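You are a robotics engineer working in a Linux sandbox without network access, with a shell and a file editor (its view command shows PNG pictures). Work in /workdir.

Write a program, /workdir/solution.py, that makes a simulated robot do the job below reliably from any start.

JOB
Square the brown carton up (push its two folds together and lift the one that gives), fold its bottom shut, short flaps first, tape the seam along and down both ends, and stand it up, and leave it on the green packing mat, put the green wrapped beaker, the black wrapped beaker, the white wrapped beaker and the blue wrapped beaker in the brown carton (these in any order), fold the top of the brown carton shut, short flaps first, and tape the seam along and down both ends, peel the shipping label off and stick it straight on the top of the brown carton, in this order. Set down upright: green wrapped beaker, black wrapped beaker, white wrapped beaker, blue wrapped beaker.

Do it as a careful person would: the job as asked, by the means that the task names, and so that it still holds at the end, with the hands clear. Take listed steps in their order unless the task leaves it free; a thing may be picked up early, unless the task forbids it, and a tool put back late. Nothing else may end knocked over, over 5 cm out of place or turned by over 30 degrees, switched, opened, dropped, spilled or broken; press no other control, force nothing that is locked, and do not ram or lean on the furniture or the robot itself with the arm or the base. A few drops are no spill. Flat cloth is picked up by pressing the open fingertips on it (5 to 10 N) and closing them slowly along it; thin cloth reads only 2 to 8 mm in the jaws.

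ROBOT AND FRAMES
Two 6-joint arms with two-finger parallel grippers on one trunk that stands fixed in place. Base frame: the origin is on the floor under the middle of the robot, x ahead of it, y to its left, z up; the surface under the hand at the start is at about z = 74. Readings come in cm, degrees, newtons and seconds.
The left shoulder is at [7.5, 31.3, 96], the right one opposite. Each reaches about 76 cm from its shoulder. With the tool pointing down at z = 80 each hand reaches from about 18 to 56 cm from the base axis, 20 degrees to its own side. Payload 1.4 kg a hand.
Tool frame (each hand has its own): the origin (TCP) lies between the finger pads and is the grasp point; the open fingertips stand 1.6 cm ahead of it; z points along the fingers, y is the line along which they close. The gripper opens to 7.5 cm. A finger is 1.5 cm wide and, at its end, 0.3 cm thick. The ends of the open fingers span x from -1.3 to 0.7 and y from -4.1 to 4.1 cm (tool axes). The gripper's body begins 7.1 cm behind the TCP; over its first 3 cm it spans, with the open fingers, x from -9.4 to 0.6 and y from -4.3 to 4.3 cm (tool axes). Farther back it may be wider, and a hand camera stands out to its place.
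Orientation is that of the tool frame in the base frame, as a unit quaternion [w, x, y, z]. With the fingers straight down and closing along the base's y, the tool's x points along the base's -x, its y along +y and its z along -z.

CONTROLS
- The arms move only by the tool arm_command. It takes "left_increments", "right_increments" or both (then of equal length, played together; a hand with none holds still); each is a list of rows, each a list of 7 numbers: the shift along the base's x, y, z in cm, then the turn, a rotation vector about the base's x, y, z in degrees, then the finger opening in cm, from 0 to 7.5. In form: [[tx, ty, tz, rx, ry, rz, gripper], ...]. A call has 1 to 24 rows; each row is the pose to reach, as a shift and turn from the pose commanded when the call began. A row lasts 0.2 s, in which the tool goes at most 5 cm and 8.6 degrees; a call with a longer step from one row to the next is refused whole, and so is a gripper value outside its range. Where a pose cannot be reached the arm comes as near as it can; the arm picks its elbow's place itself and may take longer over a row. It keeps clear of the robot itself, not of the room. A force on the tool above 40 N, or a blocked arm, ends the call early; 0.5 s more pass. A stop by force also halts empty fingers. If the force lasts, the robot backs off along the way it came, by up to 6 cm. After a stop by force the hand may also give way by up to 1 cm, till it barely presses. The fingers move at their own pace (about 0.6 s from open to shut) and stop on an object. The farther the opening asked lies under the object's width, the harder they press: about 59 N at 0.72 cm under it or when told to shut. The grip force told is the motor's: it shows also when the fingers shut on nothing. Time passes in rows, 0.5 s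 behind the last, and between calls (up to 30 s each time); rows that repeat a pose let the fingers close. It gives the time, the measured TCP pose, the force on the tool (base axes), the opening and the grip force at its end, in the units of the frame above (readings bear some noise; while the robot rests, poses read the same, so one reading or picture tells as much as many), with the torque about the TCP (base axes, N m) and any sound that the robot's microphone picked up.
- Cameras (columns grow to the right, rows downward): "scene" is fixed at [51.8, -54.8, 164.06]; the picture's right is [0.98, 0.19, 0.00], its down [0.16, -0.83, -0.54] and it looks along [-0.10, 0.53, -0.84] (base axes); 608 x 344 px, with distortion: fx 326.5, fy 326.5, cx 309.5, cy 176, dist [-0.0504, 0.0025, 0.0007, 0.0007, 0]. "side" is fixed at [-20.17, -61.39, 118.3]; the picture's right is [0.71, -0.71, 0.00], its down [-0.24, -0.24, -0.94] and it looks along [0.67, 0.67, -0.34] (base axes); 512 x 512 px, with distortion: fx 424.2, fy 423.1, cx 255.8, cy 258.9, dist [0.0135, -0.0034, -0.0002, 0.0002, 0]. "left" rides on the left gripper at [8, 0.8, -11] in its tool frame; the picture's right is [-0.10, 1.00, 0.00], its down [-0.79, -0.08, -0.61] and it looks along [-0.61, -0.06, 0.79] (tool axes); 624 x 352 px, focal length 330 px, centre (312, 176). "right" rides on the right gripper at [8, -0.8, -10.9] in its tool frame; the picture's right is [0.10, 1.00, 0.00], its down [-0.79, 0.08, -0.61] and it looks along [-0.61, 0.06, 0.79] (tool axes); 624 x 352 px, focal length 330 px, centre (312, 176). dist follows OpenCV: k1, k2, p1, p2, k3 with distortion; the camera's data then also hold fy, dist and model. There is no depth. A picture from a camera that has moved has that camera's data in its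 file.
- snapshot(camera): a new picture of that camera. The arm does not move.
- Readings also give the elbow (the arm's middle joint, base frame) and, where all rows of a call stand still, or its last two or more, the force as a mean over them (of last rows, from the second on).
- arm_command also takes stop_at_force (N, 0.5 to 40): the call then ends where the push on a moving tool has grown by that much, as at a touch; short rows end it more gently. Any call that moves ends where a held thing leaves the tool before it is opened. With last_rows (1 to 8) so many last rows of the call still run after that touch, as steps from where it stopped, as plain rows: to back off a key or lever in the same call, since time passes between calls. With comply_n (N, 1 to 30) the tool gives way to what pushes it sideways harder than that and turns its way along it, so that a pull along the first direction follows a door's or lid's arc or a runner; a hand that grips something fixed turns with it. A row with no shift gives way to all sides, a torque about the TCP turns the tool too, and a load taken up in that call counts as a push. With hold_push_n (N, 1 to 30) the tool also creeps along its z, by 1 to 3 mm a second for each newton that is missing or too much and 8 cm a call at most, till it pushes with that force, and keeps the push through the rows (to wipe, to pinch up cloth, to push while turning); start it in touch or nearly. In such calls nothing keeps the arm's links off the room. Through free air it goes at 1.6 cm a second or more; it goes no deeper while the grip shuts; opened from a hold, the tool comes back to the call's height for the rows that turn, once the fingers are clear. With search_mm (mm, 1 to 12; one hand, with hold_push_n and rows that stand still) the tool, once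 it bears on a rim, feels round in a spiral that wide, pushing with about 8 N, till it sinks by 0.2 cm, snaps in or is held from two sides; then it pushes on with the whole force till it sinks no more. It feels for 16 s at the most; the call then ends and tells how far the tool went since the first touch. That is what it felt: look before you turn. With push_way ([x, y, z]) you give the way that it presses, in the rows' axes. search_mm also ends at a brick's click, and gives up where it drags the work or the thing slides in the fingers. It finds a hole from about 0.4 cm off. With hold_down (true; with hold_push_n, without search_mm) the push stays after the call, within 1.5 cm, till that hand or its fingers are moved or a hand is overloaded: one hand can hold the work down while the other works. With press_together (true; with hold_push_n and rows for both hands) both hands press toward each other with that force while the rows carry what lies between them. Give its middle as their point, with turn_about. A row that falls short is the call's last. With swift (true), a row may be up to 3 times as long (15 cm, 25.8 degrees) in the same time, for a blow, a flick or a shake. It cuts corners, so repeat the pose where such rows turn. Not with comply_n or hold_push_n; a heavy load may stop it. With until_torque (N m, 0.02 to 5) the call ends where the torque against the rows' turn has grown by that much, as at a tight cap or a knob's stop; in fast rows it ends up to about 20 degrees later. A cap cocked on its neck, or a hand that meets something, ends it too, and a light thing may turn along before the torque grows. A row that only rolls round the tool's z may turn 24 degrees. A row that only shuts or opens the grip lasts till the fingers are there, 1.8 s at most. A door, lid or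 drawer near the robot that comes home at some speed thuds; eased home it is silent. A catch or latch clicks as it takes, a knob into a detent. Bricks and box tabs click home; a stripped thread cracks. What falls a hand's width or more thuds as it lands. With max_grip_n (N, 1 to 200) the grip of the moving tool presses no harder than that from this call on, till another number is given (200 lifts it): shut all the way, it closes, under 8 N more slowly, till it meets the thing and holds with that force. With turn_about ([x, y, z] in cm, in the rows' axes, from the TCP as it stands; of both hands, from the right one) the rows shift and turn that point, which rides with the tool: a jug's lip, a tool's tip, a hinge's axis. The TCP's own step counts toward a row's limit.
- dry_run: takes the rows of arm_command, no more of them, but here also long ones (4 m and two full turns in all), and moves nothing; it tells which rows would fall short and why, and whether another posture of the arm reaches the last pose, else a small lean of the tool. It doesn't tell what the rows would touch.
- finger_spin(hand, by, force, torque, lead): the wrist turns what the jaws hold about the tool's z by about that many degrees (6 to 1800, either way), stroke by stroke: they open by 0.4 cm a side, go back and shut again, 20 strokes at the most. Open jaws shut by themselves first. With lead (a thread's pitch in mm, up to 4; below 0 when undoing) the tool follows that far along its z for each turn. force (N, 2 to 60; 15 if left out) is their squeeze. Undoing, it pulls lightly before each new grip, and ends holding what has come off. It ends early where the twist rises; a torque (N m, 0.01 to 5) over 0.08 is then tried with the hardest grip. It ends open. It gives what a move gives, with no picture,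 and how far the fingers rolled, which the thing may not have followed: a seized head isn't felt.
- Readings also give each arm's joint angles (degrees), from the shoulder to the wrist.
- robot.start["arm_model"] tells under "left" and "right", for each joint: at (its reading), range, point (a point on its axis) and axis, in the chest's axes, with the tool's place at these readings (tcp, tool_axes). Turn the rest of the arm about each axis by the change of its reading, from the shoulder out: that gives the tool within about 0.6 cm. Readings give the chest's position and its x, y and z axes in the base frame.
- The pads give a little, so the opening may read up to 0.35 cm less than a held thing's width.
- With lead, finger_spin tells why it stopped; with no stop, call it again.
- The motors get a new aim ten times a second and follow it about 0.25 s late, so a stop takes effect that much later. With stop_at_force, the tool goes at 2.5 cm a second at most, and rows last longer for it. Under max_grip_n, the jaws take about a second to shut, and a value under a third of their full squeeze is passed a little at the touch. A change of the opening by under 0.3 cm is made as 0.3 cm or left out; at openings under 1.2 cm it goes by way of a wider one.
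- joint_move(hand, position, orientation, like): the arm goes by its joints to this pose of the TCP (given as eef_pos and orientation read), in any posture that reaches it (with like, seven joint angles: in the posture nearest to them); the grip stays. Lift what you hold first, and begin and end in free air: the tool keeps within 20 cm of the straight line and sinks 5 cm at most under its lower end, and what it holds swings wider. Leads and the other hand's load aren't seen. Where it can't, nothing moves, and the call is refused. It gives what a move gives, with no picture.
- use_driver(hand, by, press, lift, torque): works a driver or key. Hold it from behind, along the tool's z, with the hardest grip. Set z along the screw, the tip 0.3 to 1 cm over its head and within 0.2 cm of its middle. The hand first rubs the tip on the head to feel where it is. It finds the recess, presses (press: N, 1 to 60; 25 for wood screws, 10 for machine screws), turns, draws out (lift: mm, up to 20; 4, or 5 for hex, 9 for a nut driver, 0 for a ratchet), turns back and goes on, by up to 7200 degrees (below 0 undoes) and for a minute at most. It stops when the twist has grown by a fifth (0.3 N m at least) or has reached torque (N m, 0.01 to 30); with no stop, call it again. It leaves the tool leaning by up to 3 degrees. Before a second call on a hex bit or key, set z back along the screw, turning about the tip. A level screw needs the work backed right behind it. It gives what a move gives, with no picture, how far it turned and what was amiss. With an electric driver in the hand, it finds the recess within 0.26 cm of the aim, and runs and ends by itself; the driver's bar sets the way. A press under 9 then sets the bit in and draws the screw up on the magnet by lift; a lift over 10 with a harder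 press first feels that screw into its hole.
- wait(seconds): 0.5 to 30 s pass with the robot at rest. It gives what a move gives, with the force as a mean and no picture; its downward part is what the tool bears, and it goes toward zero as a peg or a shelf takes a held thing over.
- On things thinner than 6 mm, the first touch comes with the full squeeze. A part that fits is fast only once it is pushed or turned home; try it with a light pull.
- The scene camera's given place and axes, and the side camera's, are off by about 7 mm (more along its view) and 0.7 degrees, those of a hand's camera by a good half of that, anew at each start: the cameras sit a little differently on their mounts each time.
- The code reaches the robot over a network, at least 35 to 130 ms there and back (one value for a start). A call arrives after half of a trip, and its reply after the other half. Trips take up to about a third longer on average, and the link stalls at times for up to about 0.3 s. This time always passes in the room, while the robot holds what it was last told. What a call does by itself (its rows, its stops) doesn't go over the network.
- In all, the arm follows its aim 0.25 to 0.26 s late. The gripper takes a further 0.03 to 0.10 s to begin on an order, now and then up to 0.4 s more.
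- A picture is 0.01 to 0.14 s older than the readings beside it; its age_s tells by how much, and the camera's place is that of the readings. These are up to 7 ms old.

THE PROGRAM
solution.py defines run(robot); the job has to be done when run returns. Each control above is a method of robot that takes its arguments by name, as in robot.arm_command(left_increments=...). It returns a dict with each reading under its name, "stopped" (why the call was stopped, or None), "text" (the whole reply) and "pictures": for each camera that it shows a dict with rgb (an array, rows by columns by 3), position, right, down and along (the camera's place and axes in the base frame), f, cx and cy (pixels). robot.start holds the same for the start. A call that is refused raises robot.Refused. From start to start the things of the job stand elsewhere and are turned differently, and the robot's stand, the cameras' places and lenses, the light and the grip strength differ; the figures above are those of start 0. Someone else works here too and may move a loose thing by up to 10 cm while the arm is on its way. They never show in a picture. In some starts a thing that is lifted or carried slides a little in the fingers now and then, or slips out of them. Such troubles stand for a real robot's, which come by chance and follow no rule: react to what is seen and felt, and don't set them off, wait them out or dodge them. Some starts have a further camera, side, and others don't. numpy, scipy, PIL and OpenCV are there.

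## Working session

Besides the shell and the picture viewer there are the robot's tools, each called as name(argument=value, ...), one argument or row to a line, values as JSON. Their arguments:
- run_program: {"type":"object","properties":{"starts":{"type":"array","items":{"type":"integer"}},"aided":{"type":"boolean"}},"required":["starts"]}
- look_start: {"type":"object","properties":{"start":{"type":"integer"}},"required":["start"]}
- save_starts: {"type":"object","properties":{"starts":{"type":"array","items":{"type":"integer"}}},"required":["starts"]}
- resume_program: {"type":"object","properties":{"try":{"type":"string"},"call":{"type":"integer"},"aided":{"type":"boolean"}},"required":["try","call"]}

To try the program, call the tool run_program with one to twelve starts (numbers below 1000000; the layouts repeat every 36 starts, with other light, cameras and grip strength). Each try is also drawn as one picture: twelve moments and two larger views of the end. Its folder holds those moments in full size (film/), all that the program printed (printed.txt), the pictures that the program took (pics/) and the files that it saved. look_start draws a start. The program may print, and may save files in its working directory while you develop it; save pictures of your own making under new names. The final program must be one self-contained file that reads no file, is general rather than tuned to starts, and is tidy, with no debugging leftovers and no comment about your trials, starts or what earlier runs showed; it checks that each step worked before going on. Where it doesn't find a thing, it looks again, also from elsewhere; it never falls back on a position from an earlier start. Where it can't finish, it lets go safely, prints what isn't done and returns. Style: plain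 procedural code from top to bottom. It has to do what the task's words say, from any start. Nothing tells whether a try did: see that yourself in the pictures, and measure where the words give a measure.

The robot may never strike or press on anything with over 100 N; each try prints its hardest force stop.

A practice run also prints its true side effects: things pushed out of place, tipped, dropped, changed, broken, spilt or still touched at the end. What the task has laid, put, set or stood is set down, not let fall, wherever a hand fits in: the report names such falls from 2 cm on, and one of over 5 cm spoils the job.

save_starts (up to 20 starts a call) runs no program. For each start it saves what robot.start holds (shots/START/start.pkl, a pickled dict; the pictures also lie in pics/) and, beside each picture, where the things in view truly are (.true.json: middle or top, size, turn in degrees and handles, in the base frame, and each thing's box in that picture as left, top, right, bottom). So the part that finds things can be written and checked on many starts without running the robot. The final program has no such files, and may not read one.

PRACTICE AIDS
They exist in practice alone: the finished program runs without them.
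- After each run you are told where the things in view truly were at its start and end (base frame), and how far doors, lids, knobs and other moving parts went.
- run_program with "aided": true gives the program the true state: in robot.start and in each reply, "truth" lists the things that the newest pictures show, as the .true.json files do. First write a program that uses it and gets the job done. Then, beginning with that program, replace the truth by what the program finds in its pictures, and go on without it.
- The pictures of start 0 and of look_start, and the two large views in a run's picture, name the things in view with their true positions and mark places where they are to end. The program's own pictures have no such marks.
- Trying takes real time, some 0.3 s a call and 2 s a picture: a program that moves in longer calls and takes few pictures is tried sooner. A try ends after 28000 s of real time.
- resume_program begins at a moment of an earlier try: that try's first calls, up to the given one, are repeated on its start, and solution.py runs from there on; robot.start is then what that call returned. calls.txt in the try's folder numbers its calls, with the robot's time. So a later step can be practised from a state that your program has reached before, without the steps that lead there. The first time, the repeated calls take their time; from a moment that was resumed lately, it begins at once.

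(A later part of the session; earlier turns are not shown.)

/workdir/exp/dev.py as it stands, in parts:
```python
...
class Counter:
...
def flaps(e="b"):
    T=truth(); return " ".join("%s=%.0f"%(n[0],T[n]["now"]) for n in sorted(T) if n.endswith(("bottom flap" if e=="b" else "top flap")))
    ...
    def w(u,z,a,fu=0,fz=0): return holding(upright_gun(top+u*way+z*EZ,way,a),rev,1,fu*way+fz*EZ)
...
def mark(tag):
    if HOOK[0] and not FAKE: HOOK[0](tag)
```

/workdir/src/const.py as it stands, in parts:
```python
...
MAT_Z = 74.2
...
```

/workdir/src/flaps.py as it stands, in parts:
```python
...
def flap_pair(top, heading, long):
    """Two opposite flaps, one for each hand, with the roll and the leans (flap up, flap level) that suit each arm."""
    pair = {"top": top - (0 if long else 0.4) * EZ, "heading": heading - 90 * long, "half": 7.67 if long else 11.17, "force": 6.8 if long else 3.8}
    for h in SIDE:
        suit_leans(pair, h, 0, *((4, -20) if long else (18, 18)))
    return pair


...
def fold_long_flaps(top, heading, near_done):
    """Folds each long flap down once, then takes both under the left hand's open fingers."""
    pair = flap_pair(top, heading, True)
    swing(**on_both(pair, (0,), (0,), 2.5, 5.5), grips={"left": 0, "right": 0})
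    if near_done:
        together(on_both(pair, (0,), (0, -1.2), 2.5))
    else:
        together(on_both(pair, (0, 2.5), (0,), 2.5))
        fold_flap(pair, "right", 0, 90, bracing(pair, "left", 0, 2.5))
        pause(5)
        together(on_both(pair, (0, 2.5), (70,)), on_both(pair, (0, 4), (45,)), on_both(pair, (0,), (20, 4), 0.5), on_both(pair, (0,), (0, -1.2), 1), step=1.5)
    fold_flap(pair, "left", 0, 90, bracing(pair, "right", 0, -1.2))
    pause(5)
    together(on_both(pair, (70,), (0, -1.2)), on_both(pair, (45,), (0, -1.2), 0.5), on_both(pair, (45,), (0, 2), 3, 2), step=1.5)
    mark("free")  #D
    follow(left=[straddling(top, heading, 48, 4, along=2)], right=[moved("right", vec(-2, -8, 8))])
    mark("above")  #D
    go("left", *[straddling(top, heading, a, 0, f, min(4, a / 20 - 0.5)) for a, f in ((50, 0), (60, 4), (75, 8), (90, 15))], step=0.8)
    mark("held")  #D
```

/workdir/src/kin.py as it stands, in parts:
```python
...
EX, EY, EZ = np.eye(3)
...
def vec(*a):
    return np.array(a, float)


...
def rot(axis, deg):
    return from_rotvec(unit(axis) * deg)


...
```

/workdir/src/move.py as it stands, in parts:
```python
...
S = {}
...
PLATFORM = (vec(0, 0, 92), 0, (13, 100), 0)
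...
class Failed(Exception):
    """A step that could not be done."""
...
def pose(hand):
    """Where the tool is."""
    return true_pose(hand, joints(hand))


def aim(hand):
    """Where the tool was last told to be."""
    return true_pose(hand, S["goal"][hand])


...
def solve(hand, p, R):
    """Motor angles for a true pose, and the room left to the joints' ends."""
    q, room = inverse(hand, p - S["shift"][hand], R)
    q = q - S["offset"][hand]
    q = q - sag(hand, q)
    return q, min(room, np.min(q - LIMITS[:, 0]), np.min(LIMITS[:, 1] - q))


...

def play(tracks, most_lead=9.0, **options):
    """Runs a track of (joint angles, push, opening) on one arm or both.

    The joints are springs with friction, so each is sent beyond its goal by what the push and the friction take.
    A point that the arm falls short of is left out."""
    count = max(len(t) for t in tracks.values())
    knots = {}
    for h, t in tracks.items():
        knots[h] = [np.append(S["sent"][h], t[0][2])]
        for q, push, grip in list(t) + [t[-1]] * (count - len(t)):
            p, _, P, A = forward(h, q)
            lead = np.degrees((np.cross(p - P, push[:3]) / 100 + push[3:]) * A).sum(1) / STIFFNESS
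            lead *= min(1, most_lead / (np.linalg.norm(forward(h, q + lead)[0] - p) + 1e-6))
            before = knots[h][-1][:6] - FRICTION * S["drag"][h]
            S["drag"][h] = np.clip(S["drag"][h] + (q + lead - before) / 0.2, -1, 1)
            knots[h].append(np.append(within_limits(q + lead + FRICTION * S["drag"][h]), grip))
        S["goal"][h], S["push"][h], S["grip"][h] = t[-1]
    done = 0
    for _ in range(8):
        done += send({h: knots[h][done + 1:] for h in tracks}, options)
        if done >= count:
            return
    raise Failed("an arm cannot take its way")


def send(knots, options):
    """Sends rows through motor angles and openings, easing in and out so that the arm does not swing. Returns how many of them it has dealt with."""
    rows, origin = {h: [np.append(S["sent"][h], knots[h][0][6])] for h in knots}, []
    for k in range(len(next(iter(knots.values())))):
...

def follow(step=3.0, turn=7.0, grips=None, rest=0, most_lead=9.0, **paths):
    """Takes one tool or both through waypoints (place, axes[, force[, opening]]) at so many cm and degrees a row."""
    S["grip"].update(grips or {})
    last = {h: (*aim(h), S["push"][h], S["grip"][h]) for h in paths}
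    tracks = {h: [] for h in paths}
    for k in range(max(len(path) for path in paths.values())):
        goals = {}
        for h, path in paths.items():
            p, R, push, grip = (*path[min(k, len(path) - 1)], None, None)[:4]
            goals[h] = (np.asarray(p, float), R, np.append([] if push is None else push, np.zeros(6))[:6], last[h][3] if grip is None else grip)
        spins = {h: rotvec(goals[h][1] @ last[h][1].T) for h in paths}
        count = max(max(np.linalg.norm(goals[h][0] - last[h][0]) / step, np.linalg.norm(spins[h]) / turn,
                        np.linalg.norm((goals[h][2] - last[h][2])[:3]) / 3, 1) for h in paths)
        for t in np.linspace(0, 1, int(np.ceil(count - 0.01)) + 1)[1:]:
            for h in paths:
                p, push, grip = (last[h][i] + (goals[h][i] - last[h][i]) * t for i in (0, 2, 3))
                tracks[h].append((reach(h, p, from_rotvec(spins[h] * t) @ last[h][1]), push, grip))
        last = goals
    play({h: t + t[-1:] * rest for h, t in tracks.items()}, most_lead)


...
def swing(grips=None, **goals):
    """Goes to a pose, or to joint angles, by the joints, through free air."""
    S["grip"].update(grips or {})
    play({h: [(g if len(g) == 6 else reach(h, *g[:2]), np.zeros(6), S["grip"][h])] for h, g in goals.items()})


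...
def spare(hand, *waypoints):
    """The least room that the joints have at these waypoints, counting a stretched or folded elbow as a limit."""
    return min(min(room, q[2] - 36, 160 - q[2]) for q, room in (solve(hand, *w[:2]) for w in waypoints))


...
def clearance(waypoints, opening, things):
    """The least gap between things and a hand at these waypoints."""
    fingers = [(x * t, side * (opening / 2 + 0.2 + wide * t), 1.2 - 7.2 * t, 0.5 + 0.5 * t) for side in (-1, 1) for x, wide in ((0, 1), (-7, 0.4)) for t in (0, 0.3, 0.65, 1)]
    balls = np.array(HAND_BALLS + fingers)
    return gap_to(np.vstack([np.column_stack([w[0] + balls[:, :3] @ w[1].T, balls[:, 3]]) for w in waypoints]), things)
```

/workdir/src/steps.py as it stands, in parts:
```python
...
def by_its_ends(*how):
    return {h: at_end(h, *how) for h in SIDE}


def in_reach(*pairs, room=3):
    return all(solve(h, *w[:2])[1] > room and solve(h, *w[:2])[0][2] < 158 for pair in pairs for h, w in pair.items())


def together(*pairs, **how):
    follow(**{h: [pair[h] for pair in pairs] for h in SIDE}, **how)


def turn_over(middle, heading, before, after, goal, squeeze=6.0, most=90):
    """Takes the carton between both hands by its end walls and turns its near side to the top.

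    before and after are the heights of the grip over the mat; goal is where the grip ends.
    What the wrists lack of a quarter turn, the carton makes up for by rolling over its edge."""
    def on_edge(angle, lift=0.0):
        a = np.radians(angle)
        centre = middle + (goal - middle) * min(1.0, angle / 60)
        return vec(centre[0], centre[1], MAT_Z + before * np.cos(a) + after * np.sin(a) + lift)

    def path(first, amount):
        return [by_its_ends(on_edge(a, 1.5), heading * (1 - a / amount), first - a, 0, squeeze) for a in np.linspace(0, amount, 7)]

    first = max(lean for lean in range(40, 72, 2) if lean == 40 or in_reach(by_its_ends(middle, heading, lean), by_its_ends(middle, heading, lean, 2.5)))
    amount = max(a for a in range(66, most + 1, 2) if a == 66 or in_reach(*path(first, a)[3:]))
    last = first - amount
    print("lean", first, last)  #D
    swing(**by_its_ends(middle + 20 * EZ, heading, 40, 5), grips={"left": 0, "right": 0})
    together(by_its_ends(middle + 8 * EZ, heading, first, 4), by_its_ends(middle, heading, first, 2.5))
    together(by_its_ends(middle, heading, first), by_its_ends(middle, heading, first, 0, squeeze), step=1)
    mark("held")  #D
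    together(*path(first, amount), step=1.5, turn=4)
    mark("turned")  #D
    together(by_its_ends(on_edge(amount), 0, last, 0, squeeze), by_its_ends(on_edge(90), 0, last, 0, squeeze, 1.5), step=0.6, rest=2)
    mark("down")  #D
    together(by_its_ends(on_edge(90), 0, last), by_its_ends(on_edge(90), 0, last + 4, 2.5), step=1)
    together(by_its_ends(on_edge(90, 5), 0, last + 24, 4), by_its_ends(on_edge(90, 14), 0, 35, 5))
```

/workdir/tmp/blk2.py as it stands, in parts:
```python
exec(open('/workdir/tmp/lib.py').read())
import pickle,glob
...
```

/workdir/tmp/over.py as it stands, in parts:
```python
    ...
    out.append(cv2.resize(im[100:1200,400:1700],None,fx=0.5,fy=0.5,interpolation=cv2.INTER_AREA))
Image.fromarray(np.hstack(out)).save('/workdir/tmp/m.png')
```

```bash
cd /workdir && cat src/beakers.py src/label.py exp/all.py exp/dev.py src/kin.py
```

```text
# ---------------------------------------------------------------- the beakers

BEAKER_HEIGHT = 7.2
BEAKER_RADIUS = 2.65
BEAKER_WALL = 2.0
SEATS = ((3.7, -7.2, 0.75), (-3.7, -7.2, 0.75), (3.7, -0.4, 0.35), (-3.7, -0.4, 0.35))


def standing(beakers):
    return [(foot + BEAKER_HEIGHT * EZ, 0, (0, 0), BEAKER_RADIUS) for foot in beakers]


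def round_beaker(foot, heading, lean, up=0.0, down=0.0):
    """The waypoint with the pads on both sides of a beaker."""
    return foot + (5.7 + up) * EZ, hand_axes(heading, lean), -down * EZ


def best_hold(hand, foot, lean, things):
    """How good the best heading for the hand round a beaker is, and that heading."""
    def worth(turn):
        low, high = (round_beaker(foot, azimuth(hand, foot) + turn, lean, up) for up in (0, 10))
        return min(spare(hand, low, high), 12) + 8 * min(clearance([low], 7.5, things), 2) - abs(turn) / 40, azimuth(hand, foot) + turn
    return max(worth(turn) for turn in range(-90, 91, 15))


def bring_beaker(hand, foot, spot, things):
    """Carries a beaker to a spot, low over the table where the way is free. Returns False if the fingers missed it."""
    holds = [(lean, *best_hold(hand, foot, lean, things), *best_hold(hand, spot, lean, things)) for lean in range(6, 55, 8)]
    lean, _, first, _, last = max(holds, key=lambda h: h[1] + h[3] - abs(h[0] - 22) / 8)

    def carrying(t, *how):
        return round_beaker(foot + (spot - foot) * t, first + (last - first) * t, lean, *how)

    way = np.linspace(0, 1, 12)
    free = clearance([carrying(t, 2.5) for t in way], 5.3, things) > 1 and gap_to([(*(foot + (spot - foot) * t), BEAKER_RADIUS) for t in way], things) > 1.5
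    swing(**{hand: carrying(0, 11)}, grips={hand: 7.5})
    if moved_away(hand, foot):
        return False
    go(hand, carrying(0, 3), carrying(0), step=1.5)
    set_grip(18, **{hand: 0})
    mark("shut")  #D
    held = 4.5 < width(hand) < 5.8 or FAKE
    if held:
        S["holding"] = "beaker"
        go(hand, carrying(0, 2.5, -1), *[carrying(t, 2.5 if free else 10, -1) for t in (0, 0.5, 1)], carrying(1, 2, -1), step=2.5)
        go(hand, carrying(1), carrying(1, 0, 2), step=0.6)
        S["holding"] = None
    set_grip(**{hand: 7.5})
    go(hand, carrying(held), carrying(held, 3), carrying(held, 14), step=2)
    return held


def by_rim(foot, roll, side, up=0.0, down=0.0):
    """The waypoint with the right fingertips on both sides of a beaker's wall, and the camera toward a compass direction."""
    R = frame(-EZ, rot(EZ, roll) @ EX)
    return foot + (BEAKER_HEIGHT + 0.2 + up) * EZ + R @ vec(0.5, side * BEAKER_WALL, 0), R, -down * EZ


def seat_beaker(foot, middle, heading, seat):
    """Takes a beaker by its rim and sets it on the carton's floor. Returns False if the fingers missed it.

    The grip is shallow, so that the camera stays above the flaps."""
    side, roll, first = np.sign(seat[0]), heading - 90, azimuth("right", foot) + 250
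    goal = middle + rot(EZ, heading) @ vec(*seat)
    door = middle + rot(EZ, heading) @ vec(0.6 * seat[0], -3, 0)
    swing(right=by_rim(foot, first, side, 14), grips={"right": 3.4})
    go("right", by_rim(foot, first, side, 5))
    if moved_away("right", foot):
        go("right", by_rim(foot, first, side, 14))
        return False
    go("right", by_rim(foot, first, side, 2), by_rim(foot, first, side), step=1.5)
    set_grip(25, right=0)
    go("right", by_rim(foot, first, side, 2, -1), step=1, rest=2)
    mark("shut")  #D
    if not 0.25 < width("right") < 1.2 and not FAKE:
        go("right", by_rim(foot, first, side))
        set_grip(right=3.4)
        go("right", by_rim(foot, first, side, 14))
        return False
    S["holding"] = "beaker"
    go("right", by_rim(foot, first, side, 4, -1), by_rim(foot, first, side, 20, -1), step=2.5)
    go("right", by_rim(door, roll, side, 20, -1), by_rim(door, roll, side, 12, -1), by_rim(goal, roll, side, 9, -1), by_rim(goal, roll, side, 2, -1), step=2)
    mark("over")  #D
    go("right", by_rim(goal, roll, side), by_rim(goal, roll, side, 0, 2), step=0.6)
    S["holding"] = None
    set_grip(right=width("right") + 1.0)
    go("right", by_rim(goal, roll, side), by_rim(goal, roll, side, 4), by_rim(door, roll, side, 14), step=1.5)
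    return True


# ---------------------------------------------------------------- the label

LABEL_Z = 81.5
LABEL_HALF = vec(5.7, 3.8, 0)


def feeder():
    middle, heading = S["label"]
    return middle + 2.6 * rot(EZ, heading) @ EX, heading, (6, 6), 0


def pinching(edge, way, tilt, opening=0.0, depth=1.3):
    """The waypoint with one left fingertip over the label's end and one under it, pointing along a way and down by a tilt."""
    R = frame(way * np.cos(np.radians(tilt)) - EZ * np.sin(np.radians(tilt)), np.cross(EZ, way))
    return tip_at(edge + depth * way, R, spot=vec(-0.3, 0, 1.6), opening=opening)


def peel_label(middle, heading):
    """Pinches the end that stands out of the feeder and lifts the label off."""
    way = rot(EZ, heading) @ EX
    edge = middle - LABEL_HALF[0] * way

    def waypoint(ahead, up, tilt, opening):
        return pinching(edge + ahead * way + up * EZ, way, tilt, opening)

    tilt = best_lean("left", lambda a: [waypoint(0, 0, a, 3), waypoint(-3, 1, a, 3)], 28, 24, 52)
    swing(left=waypoint(-3, 12, tilt + 10, 3), grips={"left": 3})
    go("left", waypoint(-3.5, 2, tilt, 3), waypoint(-2.5, 0, tilt, 3), waypoint(0, 0, tilt, 3), step=1.2)
    set_grip(20, left=0)
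    go("left", waypoint(0, 1, tilt, 0), waypoint(0.5, 5, tilt, 0), waypoint(0.5, 8, tilt, 0), step=0.7)
    go("left", waypoint(0, 18, max(tilt, 40), 0))


def stick_label(top, heading):
    """Lays the label on the far half of the top, its free end first, and smooths it down with the right fingertips."""
    way, across = rot(EZ, heading) @ -EY, rot(EZ, heading) @ EX
    middle = top + 3 * across + 0.5 * way

    def laying(ahead, up, opening=0.0):
        return pinching(middle + ahead * way + up * EZ, way, 28, opening, 0)

    def pressing(ahead, aside, up, force=0.0, lean=26):
        return tip_at(middle + ahead * way + aside * across + up * EZ, hand_axes(heading - 20, lean, 18), -force * EZ)

    lean = best_lean("right", lambda a: [pressing(u, 2.5, 0, 0, a) for u in (-5, 5)], 26, 18, 50)
    swing(left=laying(-2, 14))
    go("left", laying(-2, 8), rest=3)
    go("left", laying(-2, 6), laying(-3.4, 3.5), laying(-4.2, 1), step=0.6)
    mark("laid")  #D
    swing(right=pressing(6, 0, 12, 0, lean), grips={"right": 0})
    go("right", *[pressing(*w, lean) for w in ((4, 0, 1.5, 0), (4, 0, 0, 0), (4, 0, 0, 6), (1, 0, 0, 6))], step=1.2)
    go("left", laying(-4.2, 1.5, 1.5), laying(-7, 2, 1.5), step=0.6)
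    go("left", laying(-13, 9, 1.5))
    swing(left=HOME)
    strokes = ((-5.2, 0, 0, 5), (-5.2, 0, 0, 0), (-5.2, 0, 1, 0))
    for aside in (-2.6, 2.6):
        strokes += ((4.2, aside, 1, 0), (4.2, aside, 0, 0), (4.2, aside, 0, 5), (-5.2, aside, 0, 5), (-5.2, aside, 0, 0), (-5.2, aside, 1, 0))
    go("right", *[pressing(*w, lean) for w in strokes], step=1.2)
    go("right", pressing(0, 0, 14, 0, lean))
FIRST,LAST=0,99
DATA=[]
def true_of(kind,near=None,heading=None):
    T=FAKET if FAKE else truth()
    if kind=="beakers": return [vec(*x["centre"][:2],TABLE_Z) for n,x in T.items() if "beaker" in n]
    if kind=="beaker":
        if FAKE: return near
        return min([vec(*x["centre"][:2],x["centre"][2]-3.6) for n,x in T.items() if "beaker" in n],key=lambda b:np.linalg.norm(b-near))
    if kind=="gun":
        if FAKE: return S.get("gun",(near,rot(EZ,5)))
        return true_gun()
    if kind=="label": return vec(*T["shipping label"]["centre"]),T["shipping label"]["yaw"]+90
    if FAKE:
        if kind=="flat":
            S["n"]=S.get("n",0)+1
            if S["n"]>2 or "brown carton" not in T: return S["place"]["flat"],0.0
            c=T["brown carton"]; return vec(*c["centre"][:2],MAT_Z)+7.5*rot(EZ,c["yaw"])@EX,c["yaw"]+90
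        return vec(near[0],near[1],MAT_Z),heading
    c,B,th=true_box(); return vec(c[0],c[1],MAT_Z),wrap(heading_of(B[:,0]))
def pack(v):
    d={k:v[k] for k in ("name","f","mid","dist","at","axes","on_tool","q","width","tool") if k in v}; d["png"]=cv2.imencode(".png",v["rgb"])[1]; return d
WANT={"lying":-EX,"bottom open":EZ,"bottom half":EZ,"bottom shut":EZ,"on its side":EX,"top open":-EZ,"top half":-EZ,"shut":-EZ}
def stub(kind,views,near=None,heading=None):
    if not FAKE:
        if kind not in("beakers","beaker","label"): views=views+[look("scene")]
        T={}
        for v,n,t in VIEWS[-len(views):]: T.update({x["name"]:x for x in (t["things"] if isinstance(t,dict) else t)} )
        if T: S["robot"].truth=list(T.values())
    out=true_of(kind,near,heading)
    if not FAKE:
        DATA.append(dict(kind=kind,views=[pack(v) for v in views],near=near,heading=heading,true=out,truth=truth(),mat=S["mat"].copy()))
        if kind not in("beakers","beaker","gun","label"): rp(kind,"b" if "bottom" in kind or kind in("lying","flat") else "t",hands=())
        if kind in WANT:
            c,B,th=true_box()
            if rot(EZ,out[1])@WANT[kind]@B[:,2]<0.97 or abs(th-90)>12 or abs(wrap(out[1]-heading))>30: raise Failed("truth says not "+kind)
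        elif kind=="gun": print("  gun",out[0],round(float(rotvec(out[1])[2])))
        elif kind=="beaker" and np.hypot(*(out-near)[:2])>0.9: print("  beaker",out,"moved %.1f"%np.hypot(*(out-near)[:2]))
    return out
def run(robot):
    dev_begin(robot)
    try:
        for k in range(S.get("stage",0),min(LAST+1,len(STAGES))):
            HOOK[0]=(lambda t:(look("scene"),rp(t,"t",hands=())) if t in("both","free","down","away","level") else 0) if k==7 else None
            STAGES[k](); S["stage"]=k+1; save("s%d"%(k+1))
            if k==0 and not FAKE:
                pickle.dump({"views":[pack(v) for v,n,t in VIEWS],"S":{a:b for a,b in S.items() if a not in("robot","now")},"start":{a:b for a,b in robot.start["pictures"]["scene"].items() if a!="rgb"}},open("survey.pkl","wb"))
    except Exception as e:
        import traceback; print("FAILED",repr(e),[(f.name,f.lineno) for f in traceback.extract_tb(e.__traceback__)][1:5])
    if not FAKE: pickle.dump(DATA,open("data.pkl","wb"))
    quiet()


# ---- dev helpers
import pickle, base64, zlib
class Counter:
    def __init__(self, robot, n): self.r = robot; self.n = n; self.start = robot.start; self.Refused = robot.Refused; self.truth = robot.start.get("truth", []); self.log = []
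    def __getattr__(self, name):
        f = getattr(self.r, name)
        def call(**kw):
            out = f(**kw); self.n += 1
            if "truth" in out: self.truth = out["truth"]
            if name in ("arm_command","wait") and not out.get("stopped") and "left_ft_torque" in out:
                self.log.append({h:(S["sent"][h].copy(),S["drag"][h].copy(),np.delete(np.array(out[h+"_joint angles"],float),2),np.append(out[h+"_ft_force"],out[h+"_ft_torque"])) for h in SIDE})
            extra = [l for l in out["text"].split("\n") if not l.startswith(("time", "left_", "right_", "chest", "taken", "stops so far", "left joints", "right joints"))]
            if extra and extra[0].startswith("heard") and len(extra)==1: print("#%d:%s"%(self.n,extra[0][7:].replace(", ","").replace("rip","r")),end=" ")
            elif extra: print("   #%d" % self.n, " / ".join(extra).replace("hand out of reach, approached as far as the arm can","SHORT")[:200])
            return out
        return call

def dev_begin(robot):
    if STATE:
        all_=[pickle.loads(zlib.decompress(base64.b64decode(s))) for s in STATES]
        def far(d):
            if len(all_)==1 or FAKE: return 0
            if "left_eef_pos" in robot.start: return sum(np.abs(np.array(d["now"][h+"_eef_pos"])-robot.start[h+"_eef_pos"]).sum() for h in SIDE)
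            return min(np.linalg.norm(np.array(d["now"][h+"_eef_pos"])+from_quat(d["now"][h+"_orientation"])@vec(8,0.8*SIDE[h],-11)-p["position"]) if h in SIDE else 0 for h,p in robot.start["pictures"].items())
        print("state match",[round(float(far(d)),1) for d in all_])
        S.update(min(all_,key=far))
        S["robot"] = Counter(robot, S.pop("calls")); S.setdefault("holding",None); S.setdefault("heard",0)
        if "left_eef_pos" in robot.start: S["now"] = robot.start
        if "sent" not in S:
            S["sent"]=dict(S["aim"]);S["goal"]=dict(S["aim"]);S["push"]={h:np.zeros(6) for h in SIDE};S["drag"]={h:np.zeros(6) for h in SIDE}
        return True
    begin(Counter(robot, 0))
    return False

def save(tag):
    d = {k: v for k, v in S.items() if k != "robot"}
    d["now"] = {k: v for k, v in S["now"].items() if k != "pictures"}
    d["calls"] = S["robot"].n
    pickle.dump(d, open("state_%s.pkl" % tag, "wb"))
    print("[%s %d]"%(tag, d["calls"]),end=" ")

def truth():
    t = S["robot"].truth
    t = t["things"] if isinstance(t, dict) else t
    return {x["name"].replace("brown carton ", ""): x for x in t}

def gauge():
    M = np.array(truth()["green packing mat"]["top"])[:2]
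    d = np.append(M - S["mat"][:2], 0)
    for h in SIDE: S["shift"][h] = S["shift"][h] + d
    S["fixed"] = {k: (a + d, b) for k, (a, b) in S["fixed"].items()}
    S["mat"][:2] = M

def rep(tag=""):
    T = truth()
    try: c, R, th = true_box(); c = "c%s u%s w%s" % (c.round(1), R[:, 0].round(2), R[:, 2].round(2))
    except Exception: c = "?"
    print("  T", tag, "t=%.0f" % S["now"]["time"], c, " ".join("%s=%.0f" % ("".join(w[0] for w in n.split()[:2]), x["now"]) for n, x in sorted(T.items()) if "now" in x))

def st(tag="", hands=SIDE):
    f = lambda v: "[" + " ".join("%.1f" % x for x in v) + "]"
    print("  S", tag, " | ".join("%s p%s e%s F%s w%.1f" % (h[0], f(pose(h)[0]), f(pose(h)[0] - aim(h)[0]), f(S["now"][h + "_ft_force"]), width(h)) for h in hands))

def shot(*cams):
    for c in cams or ("scene", "side"):
        if c in S["robot"].start["pictures"] or c in ("scene", "left", "right") or S.get("has_side"):
            look(c)

def quiet():
    pickle.dump(S["robot"].log,open("log.pkl","wb")); print(" " * 2500)
def rw():
    T=truth(); return T["right wall"]["now"] if "right wall" in T else T["left wall"]["now"] if "left wall" in T else 180-T["back wall"]["now"]
def true_box():
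    """centre, [u,v,w] with w toward the bottom flaps, wall angle"""
    T=truth(); th=rw(); a=np.radians(th); d=vec(np.cos(a),np.sin(a),0); n=vec(np.sin(a),-np.cos(a),0)
    mid={"front":-7.5*d-0.175*EY,"back":7.5*d+0.175*EY,"right":11*EX+0.175*n,"left":-11*EX-0.175*n}
    A=[];B=[]
    for k,m in mid.items():
        x=T.get("brown carton" if k=="front" else k+" wall")
        if x: A.append(m);B.append(x["centre"])
        for e,sg in (("bottom",1),("top",-1)):
            x=T.get("%s %s flap"%(k,e))
            if x: A.append(m+sg*EZ*(5.1 if k in("front","back") else 4.7));B.append(x["pivot"])
    A=np.array(A);B=np.array(B,float)
    R=Rot.align_vectors(B-B.mean(0),A-A.mean(0))[0].as_matrix()
    return B.mean(0)-R@A.mean(0),R,th
VIEWS=[]
_look=look
def look(camera):
    v=_look(camera); VIEWS.append((v,S["robot"].n,S["robot"].truth)); return v
def dump():
    keep=("name","f","mid","dist","at","axes","on_tool","q","width","tool")
    pickle.dump({"views":[({k:v[k] for k in keep if k in v},n,t) for v,n,t in VIEWS],"S":{k:v for k,v in S.items() if k not in("robot","now")}},open("views.pkl","wb"))
FAKE=False
def box(c,yaw=-88):
    if FAKE: return vec(*c),rot(EZ,yaw)@EX
    c,B,th=true_box(); u=unit(B[:,0]*vec(1,1,0)); return c,u*np.sign(-u[1])
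def top_of(c0=(43,-6,86.8),h0=18):
    if FAKE: return vec(*c0)+5.1*EZ,h0
    c,u=box(c0); return c+5.1*EZ,heading_of(u)
def flaps(e="b"):
    T=truth(); return " ".join("%s=%.0f"%(n[0],T[n]["now"]) for n in sorted(T) if n.endswith(("bottom flap" if e=="b" else "top flap")))
def rp(tag,e="b",hands=SIDE):
    c,B,th=true_box(); u=unit(B[:,0]*vec(1,1,0)); u*=np.sign(-u[1]); up=B[:,2]*np.sign(B[2,2])
    f = lambda v: "[" + " ".join("%.1f" % x for x in v) + "]"
    print(" ",tag,"c",f(c),"h%.0f tilt%.0f th%.0f"%(heading_of(u),np.degrees(np.arccos(min(1,up[2]))),th),flaps(e),"|"," ".join("%s e%s F%s"%(h[0],f(pose(h)[0]-aim(h)[0]),f(S["now"][h+"_ft_force"])) for h in hands))
def flap_at(name,p):
    """radius and stand-off of a point on a flap"""
    if name not in truth(): return "?"
    x=truth()[name]; piv=np.array(x["pivot"]); d=np.array(x["centre"])-piv
    c,B,th=true_box(); ax=B[:,0] if name.startswith(("front","back")) else B[:,1]
    d=unit(d-ax*(d@ax)); n=np.cross(ax,d); n*=np.sign(n@(piv-c))
    return "r%.1f o%.1f"%((p-piv)@d,(p-piv)@n)
def true_gun(c=(50.5,-42.4,76.9),yaw=5):
    g=None if FAKE else truth().get("red tape gun")
    if g: c,yaw=g["centre"],g["yaw"]
    return vec(*c),rot(EZ,yaw)
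def others():
    for n,x in truth().items():
        if "tape" in n: print("    ",{k:v for k,v in x.items() if k not in("box","size")})
def gun_tools(c0=(41,-8,86.8),h0=15):
    rev=gun_grip(-5.0,20,True)
    top,h=top_of(c0,h0); way=rot(EZ,h)@EY; top=top+0.17*EZ; side=np.cross(way,EZ)
    def w(u,z,a,fu=0,fz=0): return holding(upright_gun(top+u*way+z*EZ,way,a),rev,1,fu*way+fz*EZ)
    def tell(tag,see=True):
        c,A=held_gun(rev); d=c+A@ROLLER-top
        print(tag,"u%.1f s%.1f z%.1f a%.0f"%(d@way,d@side,d[2],np.degrees(np.arctan2(-A[:,0]@way,-A[2,0]))),"F %.1f %.1f %.1f"%tuple(np.array([way,side,EZ])@S["now"]["right_ft_force"]),end=" ")
        if not FAKE:
            if see: look("scene")
            rp("",hands=())
    return top,h,way,w,tell
def watch(hand,cam,tgt,low=84):
    best=None
    for roll in range(-180,180,10):
        p,R=view_pose(cam,tgt,rot(tgt-cam,roll)@EZ); q,room=solve(hand,p,R)
        z=min((p+R@vec(*x))[2] for x in ((0,0,1.6),(-9.4,0,-7),(9,0,-11)))
        sc=min(room,12)+min(z-low,0)*10-np.abs(q-joints(hand)).max()/50
        if best is None or sc>best[0]: best=(sc,p,R)
    if best[0]<3: print("poor view",best[0])
    swing(**{hand:best[1:]},grips={hand:7.5})
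def beaker(n,default=(39.5,22.9)):
    x=None if FAKE else truth().get(n+" wrapped beaker")
    return vec(*(x["centre"][:2] if x else default),74.0)
def bk(tag,n,hand):
    if FAKE: return
    look("side"); x=truth().get(n+" wrapped beaker")
    print("  ",tag,(np.array(x["centre"]),x["tilt"],"rel",pose(hand)[1].T@(x["centre"]-pose(hand)[0])) if x else "?","w%.2f"%width(hand),"e",pose(hand)[0]-aim(hand)[0])
HOOK=[None]
def mark(tag):
    if HOOK[0] and not FAKE: HOOK[0](tag)
import re

import numpy as np
import cv2
from scipy.spatial.transform import Rotation as Rot
from scipy.optimize import least_squares

np.set_printoptions(precision=2, suppress=True, linewidth=170)
EX, EY, EZ = np.eye(3)
SIDE = {"left": 1.0, "right": -1.0}
LIMITS = np.array([[-148, 173], [-88, 118], [2, 175], [-88, 88], [2, 178], [-118, 118]], float)


def vec(*a):
    return np.array(a, float)


def unit(v):
    return np.asarray(v, float) / np.linalg.norm(v)


def rot(axis, deg):
    return from_rotvec(unit(axis) * deg)


def rotvec(R):
    return np.degrees(Rot.from_matrix(R).as_rotvec())


def from_rotvec(v):
    return cv2.Rodrigues(np.radians(np.asarray(v, float)))[0]


def from_quat(q):
    return Rot.from_quat([q[1], q[2], q[3], q[0]]).as_matrix()


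def to_quat(R):
    q = Rot.from_matrix(R).as_quat()
    return [float(q[3]), float(q[0]), float(q[1]), float(q[2])]


def frame(z, x):
    """Tool axes with the fingers along z and the camera's side as near to x as can be."""
    z = unit(z)
    x = unit(np.asarray(x, float) - z * np.dot(x, z))
    return np.column_stack([x, np.cross(z, x), z])


def wrap(deg):
    return (deg + 180.0) % 360.0 - 180.0


def forward(hand, q):
    """TCP, tool axes, and the points and axes of the six joints, at joint angles q."""
    s = SIDE[hand]
    pts = np.array([[6, 30 * s, 91.9], [8, 30 * s, 96], [8, 30 * s, 122.4], [2, 30 * s, 146.9], [2, 30 * s, 154.3], [2, 30 * s, 154.3]])
    axes = np.array([[0, 0, -s], [0, 1, 0], [0, 1, 0], [0, 1, 0], [-s, 0, 0], [0, 1, 0]], float)
    R, t = np.eye(3), np.zeros(3)
    P, A = [], []
    for p, a, angle in zip(pts, axes, q):
        P.append(R @ p + t)
        A.append(R @ a)
        turn = from_rotvec(a * angle)
        t = t + R @ (p - turn @ p)
        R = R @ turn
    tool = np.array([[1, 0, 0], [0, 0, -s], [0, s, 0]], float)
    return R @ vec(6.4, 13.37 * s, 154.3) + t, R @ tool, np.array(P), np.array(A)


def inverse(hand, p, R):
    """Joint angles that reach a pose, and the degrees left to the nearest joint limit (below 0: out of reach)."""
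    s = SIDE[hand]
    w = p - 4.4 * R[:, 0] - 16.63 * R[:, 2] - vec(6, 30 * s, 96)
    az = np.arctan2(w[1], w[0])
    out, normal = vec(np.cos(az), np.sin(az), 0), vec(-np.sin(az), np.cos(az), 0)
    z = R[:, 2]
    q5 = np.degrees(np.arccos(np.clip(-s * np.dot(z, normal), -1, 1)))
    pitch = np.arctan2(np.dot(z, out), z[2])
    a, b = np.dot(w, out) - 2 - 7.4 * np.sin(pitch), w[2] - 7.4 * np.cos(pitch)
    upper, fore, kink = 26.4, np.hypot(6, 24.5), np.arctan2(6, 24.5)
    c = (a * a + b * b - upper ** 2 - fore ** 2) / (2 * upper * fore)
    bend = np.arccos(np.clip(c, -1, 1))
    q2 = np.arctan2(a, b) - np.arctan2(fore * np.sin(bend), upper + fore * np.cos(bend))
    q3 = bend + kink
    q4 = wrap(np.degrees(pitch - q2 - q3))
    x0 = out * np.cos(pitch) - EZ * np.sin(pitch)
    q6 = -s * np.degrees(np.arctan2(np.dot(np.cross(x0, R[:, 0]), z), np.dot(x0, R[:, 0])))
    q = vec(-s * np.degrees(az), np.degrees(q2), np.degrees(q3), q4, q5, q6)
    room = min(np.min(q - LIMITS[:, 0]), np.min(LIMITS[:, 1] - q), np.degrees(bend) - 12 - 100 * max(0.0, c - 1))
    return q, room
```

```bash
cd /workdir && python3 - <<'E'
import re
def sub(f,a,b):
    s=open(f).read(); assert a in s,(f,a); open(f,'w').write(s.replace(a,b))
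sub('src/move.py','def play(tracks, most_lead=9.0, **options):','def play(tracks, most_lead=8.0, **options):')
sub('src/move.py','rest=0, most_lead=9.0, **paths','rest=0, most_lead=8.0, **paths')
sub('src/move.py','''    done = 0
    for _ in range(8):
        done += send({h: knots[h][done + 1:] for h in tracks}, options)
        if done >= count:
            return
    raise Failed("an arm cannot take its way")
''','''    done = 0
    for _ in range(8):
        done += send({h: knots[h][done + 1:] for h in tracks}, options)
        if done >= count:
            break
    else:
        raise Failed("an arm cannot take its way")
    for share in (0.8, 0.6):
        if S["now"]["stopped"]:
            send({h: [np.append(S["goal"][h] + share * (knots[h][-1][:6] - S["goal"][h]), S["grip"][h])] for h in tracks}, options)
''')
sub('src/move.py','''    """The least room that the joints have at these waypoints, counting a stretched or folded elbow as a limit."""
    return min(min(room, q[2] - 36, 160 - q[2]) for q, room in (solve(hand, *w[:2]) for w in waypoints))''',
'''    """The least room that the joints have at these waypoints, counting a stretched or folded elbow and the robot's own stand as limits."""
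    return min(8 * clearance(waypoints, 0, [PLATFORM]), *[min(room, q[2] - 36, 160 - q[2]) for q, room in (solve(hand, *w[:2]) for w in waypoints)])''')
sub('src/flaps.py','''    pair = {"top": top - (0 if long else 0.4) * EZ, "heading"''','''    pair = {"top": top - (not long) * rot(EZ, heading) @ vec(0.5, 0, 0.4), "heading"''')
sub('src/flaps.py','((4, -20) if long else (18, 18))','((4, -20) if long else (24, 24))')
s=open('src/steps.py').read()
i=s.index('def turn_over')
s=s[:i]+'''def turn_over(middle, heading, before, after, goal, squeeze=6.0):
    """Takes the carton between both hands by its end walls and turns its near side to the top.

    before and after are the heights of the grip over the mat; goal is where the grip ends.
    What the wrists lack of a quarter turn, the carton makes up for by rolling over its edge."""
    def on_edge(angle, lift=0.0):
        sin, cos = np.sin(np.radians(angle)), np.cos(np.radians(angle))
        return vec(goal[0] + before * (sin - 1) - after * cos, goal[1], MAT_Z + before * cos + after * sin + lift)

    def aloft(first, amount):
        return [by_its_ends(on_edge(a, 1.5) * EZ + (middle + (on_edge(amount) - middle) * min(1.0, a / 50)) * (EX + EY), heading * (1 - a / amount), first - a, 0, squeeze)
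                for a in np.linspace(0, amount, 7)]

    def least_lean(centre, least, gap=0.0):
        return min(lean for lean in range(least, 42, 2) if lean == 40 or in_reach(by_its_ends(centre, 0, lean, gap)))

    first = max(lean for lean in range(40, 72, 2) if lean == 40 or in_reach(by_its_ends(middle, heading, lean), by_its_ends(middle, heading, lean, 2.5)))
    amount = max(a for a in range(66, 91, 2) if a == 66 or in_reach(*aloft(first, a)[3:]))
    roll = [(on_edge(a), least_lean(on_edge(a), first - amount)) for a in np.linspace(amount, 90, 4)]
    last = roll[-1][1]
    print("lean", first, amount, [r[1] for r in roll])  #D
    swing(**by_its_ends(middle + 20 * EZ, heading, 40, 5), grips={"left": 0, "right": 0})
    together(by_its_ends(middle + 8 * EZ, heading, first, 4), by_its_ends(middle, heading, first, 2.5))
    together(by_its_ends(middle, heading, first), by_its_ends(middle, heading, first, 0, squeeze), step=1)
    mark("held")  #D
    together(*aloft(first, amount), step=1.5, turn=4)
    mark("turned")  #D
    together(by_its_ends(on_edge(amount), 0, first - amount, 0, squeeze), *[by_its_ends(centre, 0, lean, 0, squeeze, 1.5) for centre, lean in roll], step=0.6, rest=2)
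    mark("down")  #D
    together(by_its_ends(on_edge(90), 0, last), by_its_ends(on_edge(90), 0, last + 4, 2.5), step=1)
    together(by_its_ends(on_edge(90, 5), 0, min(last + 24, 35), 4), by_its_ends(on_edge(90, 14), 0, 35, 5))
'''
open('src/steps.py','w').write(s)
sub('src/flaps.py','''    mark("held")  #D''','''    mark("held")  #D
    print("straddle", (pose("left")[0] - aim("left")[0])[2].round(1))  #D''')
E
cat mk.py fake.py | head -120; python3 mk.py exp/all.py >/dev/null; time python3 fake.py 1 2 4 20 26 2>&1 | cut -c1-300 | tail -40
```

```text
import sys,base64,zlib,pickle,glob,py_compile
# mk.py exp_file [run_dir tag]...
mods=open('/workdir/src/ORDER').read().split()
src=''.join(open(f'/workdir/src/{m}.py').read() for m in mods)
states=[]
for run,tag in zip(sys.argv[2::2],sys.argv[3::2]):
    d=sorted(glob.glob(f"/workdir/runs/{run}*"))[0]
    raw=open(f'{d}/state_{tag}.pkl','rb').read()
    states.append(base64.b64encode(zlib.compress(raw)).decode());print('resume',d.split('/')[-1],'call',pickle.loads(raw)['calls'])
src+=f'\nSTATES = {states!r}\nSTATE = STATES[0] if STATES else ""\n'+open('/workdir/exp/dev.py').read()+'\n'+open(sys.argv[1]).read()
open('/workdir/solution.py','w').write(src);py_compile.compile('/workdir/solution.py',doraise=True)
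# runs solution.py against a robot that just follows the rows (checks reach and crashes only); args = layouts (no state needed)
import sys,pickle,glob,os,numpy as np,base64,zlib
os.chdir('/workdir/tmp')
shot=pickle.load(open('/workdir/shots/1/start.pkl','rb')); L=pickle.load(open('/workdir/tmp/layouts.pkl','rb'))
code=compile(open('/workdir/solution.py').read(),'solution.py','exec')
B={};exec(open('/workdir/tmp/body.py').read(),B)
def audit(G,q,w,tag,low):
    b={h:B['arm_balls'](h,q[h],w[h]) for h in q}
    def note(k,v): low[k]=min(low.get(k,99),round(float(v),1))
    note('arms '+tag,B['gap'](b['left'],b['right']))
    for h in b:
        x=b[h][14:]; note('plat '+tag+' '+h[0],(np.hypot(np.maximum(x[:,0]-13,0),np.maximum(x[:,2]-92,0))-x[:,3]).min())
        if 'bring_beaker' not in tag and 'beakers' in G['S']:
            for c in G['S']['beakers']: note('beak '+tag+' '+h[0],(np.hypot(np.maximum(np.hypot(*(x[:,:2]-c[:2]).T)-2.65,0),np.maximum(x[:,2]-81.2,0))-x[:,3]).min())
        if 'label' in G['S'] and 'peel' not in tag:
            c,a=G['S']['label']; d=(x[:,:3]-c)@G['rot'](G['EZ'],a)-[2.6,0,0]
            note('feed '+tag+' '+h[0],(np.linalg.norm(np.maximum(np.column_stack([abs(d[:,0])-6,abs(d[:,1])-6,d[:,2]]),0),axis=1)-x[:,3]).min())
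for lay in [int(a) for a in sys.argv[1:]] or [None]:
    G={};exec(code,G);LOW={};AUDIT=os.environ.get('AUDIT')
    S0=pickle.loads(zlib.decompress(base64.b64decode(G['STATE']))) if G['STATE'] else {'now':shot,'sent':{h:np.delete(np.array(shot[h+'_joint angles'],float),2) for h in G['SIDE']}}
    class Fake:
        Refused=Exception
        def __init__(s):
            s.now=dict(S0['now']);s.now['text']='time';s.now['pictures']=shot['pictures'];s.now['stopped']=None
            s.q={h:S0['sent'][h].copy() for h in G['SIDE']};s.start=dict(s.now);s.n=0
        def arm_command(s,**kw):
            s.n+=1; Q={h:[] for h in G['SIDE']}
            for h in G['SIDE']:
                rows=kw.get(h+'_increments')
                if not rows: continue
                p0,R0=G['forward'](h,s.q[h])[:2];low=(99,0)
                for r in rows:
                    p=p0+r[:3];R=G['from_rotvec'](r[3:6])@R0
                    q,room=G['inverse'](h,p,R);low=min(low,(room,q),key=lambda x:x[0]);Q[h].append(q)
                s.q[h]=q
                if low[0]<0.5: print('   LOW ROOM',where(),h,round(low[0]),low[1].round())
                s.now=dict(s.now);s.now[h+'_joint angles']=list(np.insert(s.q[h],2,0));s.now[h+'_eef_pos']=list(p);s.now[h+'_orientation']=G['to_quat'](R);s.now[h+'_width']=r[6]
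            if AUDIT:
                for k in range(0,max(map(len,Q.values())),2): audit(G,{h:Q[h][-1-k] if Q[h] else s.q[h] for h in Q},{h:s.now[h+'_width'] for h in Q},where(),LOW)
            return s.now
        def snapshot(s,camera): return s.now
        def wait(s,seconds): return s.now
    def where():
        import traceback; return '/'.join(f.name for f in traceback.extract_stack() if f.filename=='solution.py' and f.name not in('run','call','play','follow','go','together','swing','reach','rch','send','attempt','set_grip'))
    _r=G['reach']; bad={}
    def rch(h,p,R):
        q=_r(h,p,R); e=np.linalg.norm(G['rotvec'](G['true_pose'](h,q)[1]@R.T))
        if e>5: k=where()+' '+h[0]; bad[k]=max(bad.get(k,0),round(e))
        return q
    G['reach']=rch
    G['rp']=G['st']=G['rep']=G['quiet']=G['save']=G['dump']=lambda *a,**k:None
    G['FAKET']=L[1 if lay is None else lay]
    if lay is not None:
        G['survey']=lambda:G['S'].update(mat=np.array([*L[lay]['green packing mat']['top'][:2],0.]))
        G['print']=lambda *a,**k:print(*a,**k) if 'FAILED' in str(a[:1]) else None
    G['FAKE']=True;f=Fake();G['run'](f);print(lay,G['S']['mat'][:2],f.n,'calls; leant:',{k.replace('stage_',''):v for k,v in bad.items()})
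    if AUDIT: print('   ',{k.replace('stage_',''):v for k,v in LOW.items() if v<float(AUDIT)})
1 [42.5 -5. ] 365 calls; leant: {'bottom_flaps/place_carton/shift_carton r': 14, 'upright/place_carton/shift_carton r': 14, 'fill/fill/seat_beaker r': 14, 'top_flaps/place_carton/shift_carton r': 10, 'label/place_carton/shift_carton r': 9}
2 [ 42.5 -20. ] 369 calls; leant: {'bottom_flaps/place_carton/shift_carton r': 13, 'upright/place_carton/shift_carton r': 13, 'fill/fill/seat_beaker r': 12, 'top_flaps/place_carton/shift_carton r': 11, 'label/place_carton/shift_carton r': 10}
4 [ 52.5 -20. ] 376 calls; leant: {'bottom_flaps/place_carton/shift_carton r': 10, 'upright/place_carton/shift_carton r': 10, 'fill/fill/seat_beaker r': 11, 'top_flaps/place_carton/shift_carton r': 10, 'label/peel_label l': 12, 'label/place_carton/shift_carton r': 9}
20 [ 42.5 -25. ] 368 calls; leant: {'bottom_flaps/place_carton/shift_carton r': 13, 'upright/place_carton/shift_carton r': 13, 'fill/fill/seat_beaker r': 8, 'top_flaps/place_carton/shift_carton r': 11, 'label/place_carton/shift_carton r': 10}
26 [ 37.5 -15. ] 377 calls; leant: {'bottom_flaps/place_carton/shift_carton r': 13, 'upright/place_carton/shift_carton r': 13, 'fill/fill/seat_beaker r': 12, 'top_flaps/place_carton/shift_carton r': 12, 'label/place_carton/shift_carton r': 10}
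real	0m49.871s
user	0m48.452s
sys	0m0.545s
```

```bash
cd /workdir && cat tmp/lib.py; cat > tmp/data.py <<'E'
exec(open('/workdir/tmp/lib.py').read())
import pickle,glob
def unpack(d):
    v=dict(d); v["rgb"]=cv2.imdecode(v.pop("png"),1); v["soft"]=cv2.GaussianBlur(v["rgb"].astype(np.float32),(0,0),0.8); return v
def load(pats=("087","078"),kinds=None):
    for p in pats:
        for d in sorted(glob.glob(f"/workdir/runs/{p}*")):
            try: D=pickle.load(open(d+"/data.pkl","rb"))
            except Exception as e: continue
            for k,x in enumerate(D):
                if kinds and x["kind"] not in kinds: continue
                x=dict(x); x["views"]=[unpack(v) for v in x["views"]]; x["tag"]=d.split("/")[-1].replace("_start","s")+"#%d"%k
                m=x["truth"].get("green packing mat")
                x["off"]=np.append(x["mat"][:2]-np.array(m["top"][:2]),0) if m else np.zeros(3)
                yield x
def sheet(ims,cols,name="/workdir/tmp/m.png",scale=1.0):
    h=max(i.shape[0] for i in ims); w=max(i.shape[1] for i in ims)
    rows=-(-len(ims)//cols); out=np.zeros((rows*h,cols*w,3),np.uint8)
    for k,i in enumerate(ims): out[k//cols*h:k//cols*h+i.shape[0],k%cols*w:k%cols*w+i.shape[1]]=i
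    if scale!=1: out=cv2.resize(out,None,fx=scale,fy=scale,interpolation=cv2.INTER_AREA)
    cv2.imwrite(name,out[...,::-1])
E
python3 - <<'E'
exec(open('/workdir/tmp/data.py').read())
D=list(load(("087_start33",)))
print([(x["kind"],len(x["views"])) for x in D])
seen=set();ims=[]
for x in D:
    if x["kind"] in ("flat","lying","bottom open","bottom half","bottom shut") and x["kind"] not in seen:
        seen.add(x["kind"]); ims+=[v["rgb"] for v in x["views"]]
sheet(ims,3,scale=0.9)
ims=[]
for x in D:
    if x["kind"] in ("on its side","top open","top half","shut","gun") and x["kind"] not in seen:
        seen.add(x["kind"]); ims+=[v["rgb"] for v in x["views"]]
sheet(ims[2:]+ims[:2],3,"/workdir/tmp/m2.png",scale=0.9)
E
```

```text
import sys
G={}
src=''.join(open(f'/workdir/src/{m}.py').read() for m in open('/workdir/src/ORDER').read().split())
exec(src,G)
globals().update({k:v for k,v in G.items() if not k.startswith('__')})
import pickle
def tri(obs):
    A=np.zeros((3,3));b=np.zeros(3)
    for v,px in obs:
        d=unit(local_rays(v,px)[0]@v['axes'].T);M=np.eye(3)-np.outer(d,d);A+=M;b+=M@v['at']
    p=np.linalg.solve(A,b)
    return p,[np.round(project(v,p)-px,1) for v,px in obs]
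[('label', 1), ('beakers', 3), ('gun', 2), ('flat', 3), ('beaker', 1), ('beaker', 1), ('flat', 3), ('flat', 3), ('lying', 3), ('bottom open', 3), ('gun', 2), ('bottom open', 3), ('bottom half', 3), ('bottom half', 3), ('gun', 2), ('bottom shut', 3), ('bottom shut', 3), ('on its side', 3), ('top open', 3), ('beakers', 3), ('beaker', 1), ('beaker', 1), ('beaker', 1), ('beaker', 1), ('beaker', 1), ('beaker', 1), ('beaker', 1), ('beaker', 1), ('beaker', 1), ('beaker', 1), ('beaker', 1), ('beaker', 1), ('beaker', 1), ('beaker', 1), ('beaker', 1), ('beaker', 1), ('top open', 3), ('top half', 3), ('top half', 3), ('gun', 2), ('gun', 2), ('shut', 3), ('label', 1), ('shut', 3), ('shut', 3)]
```

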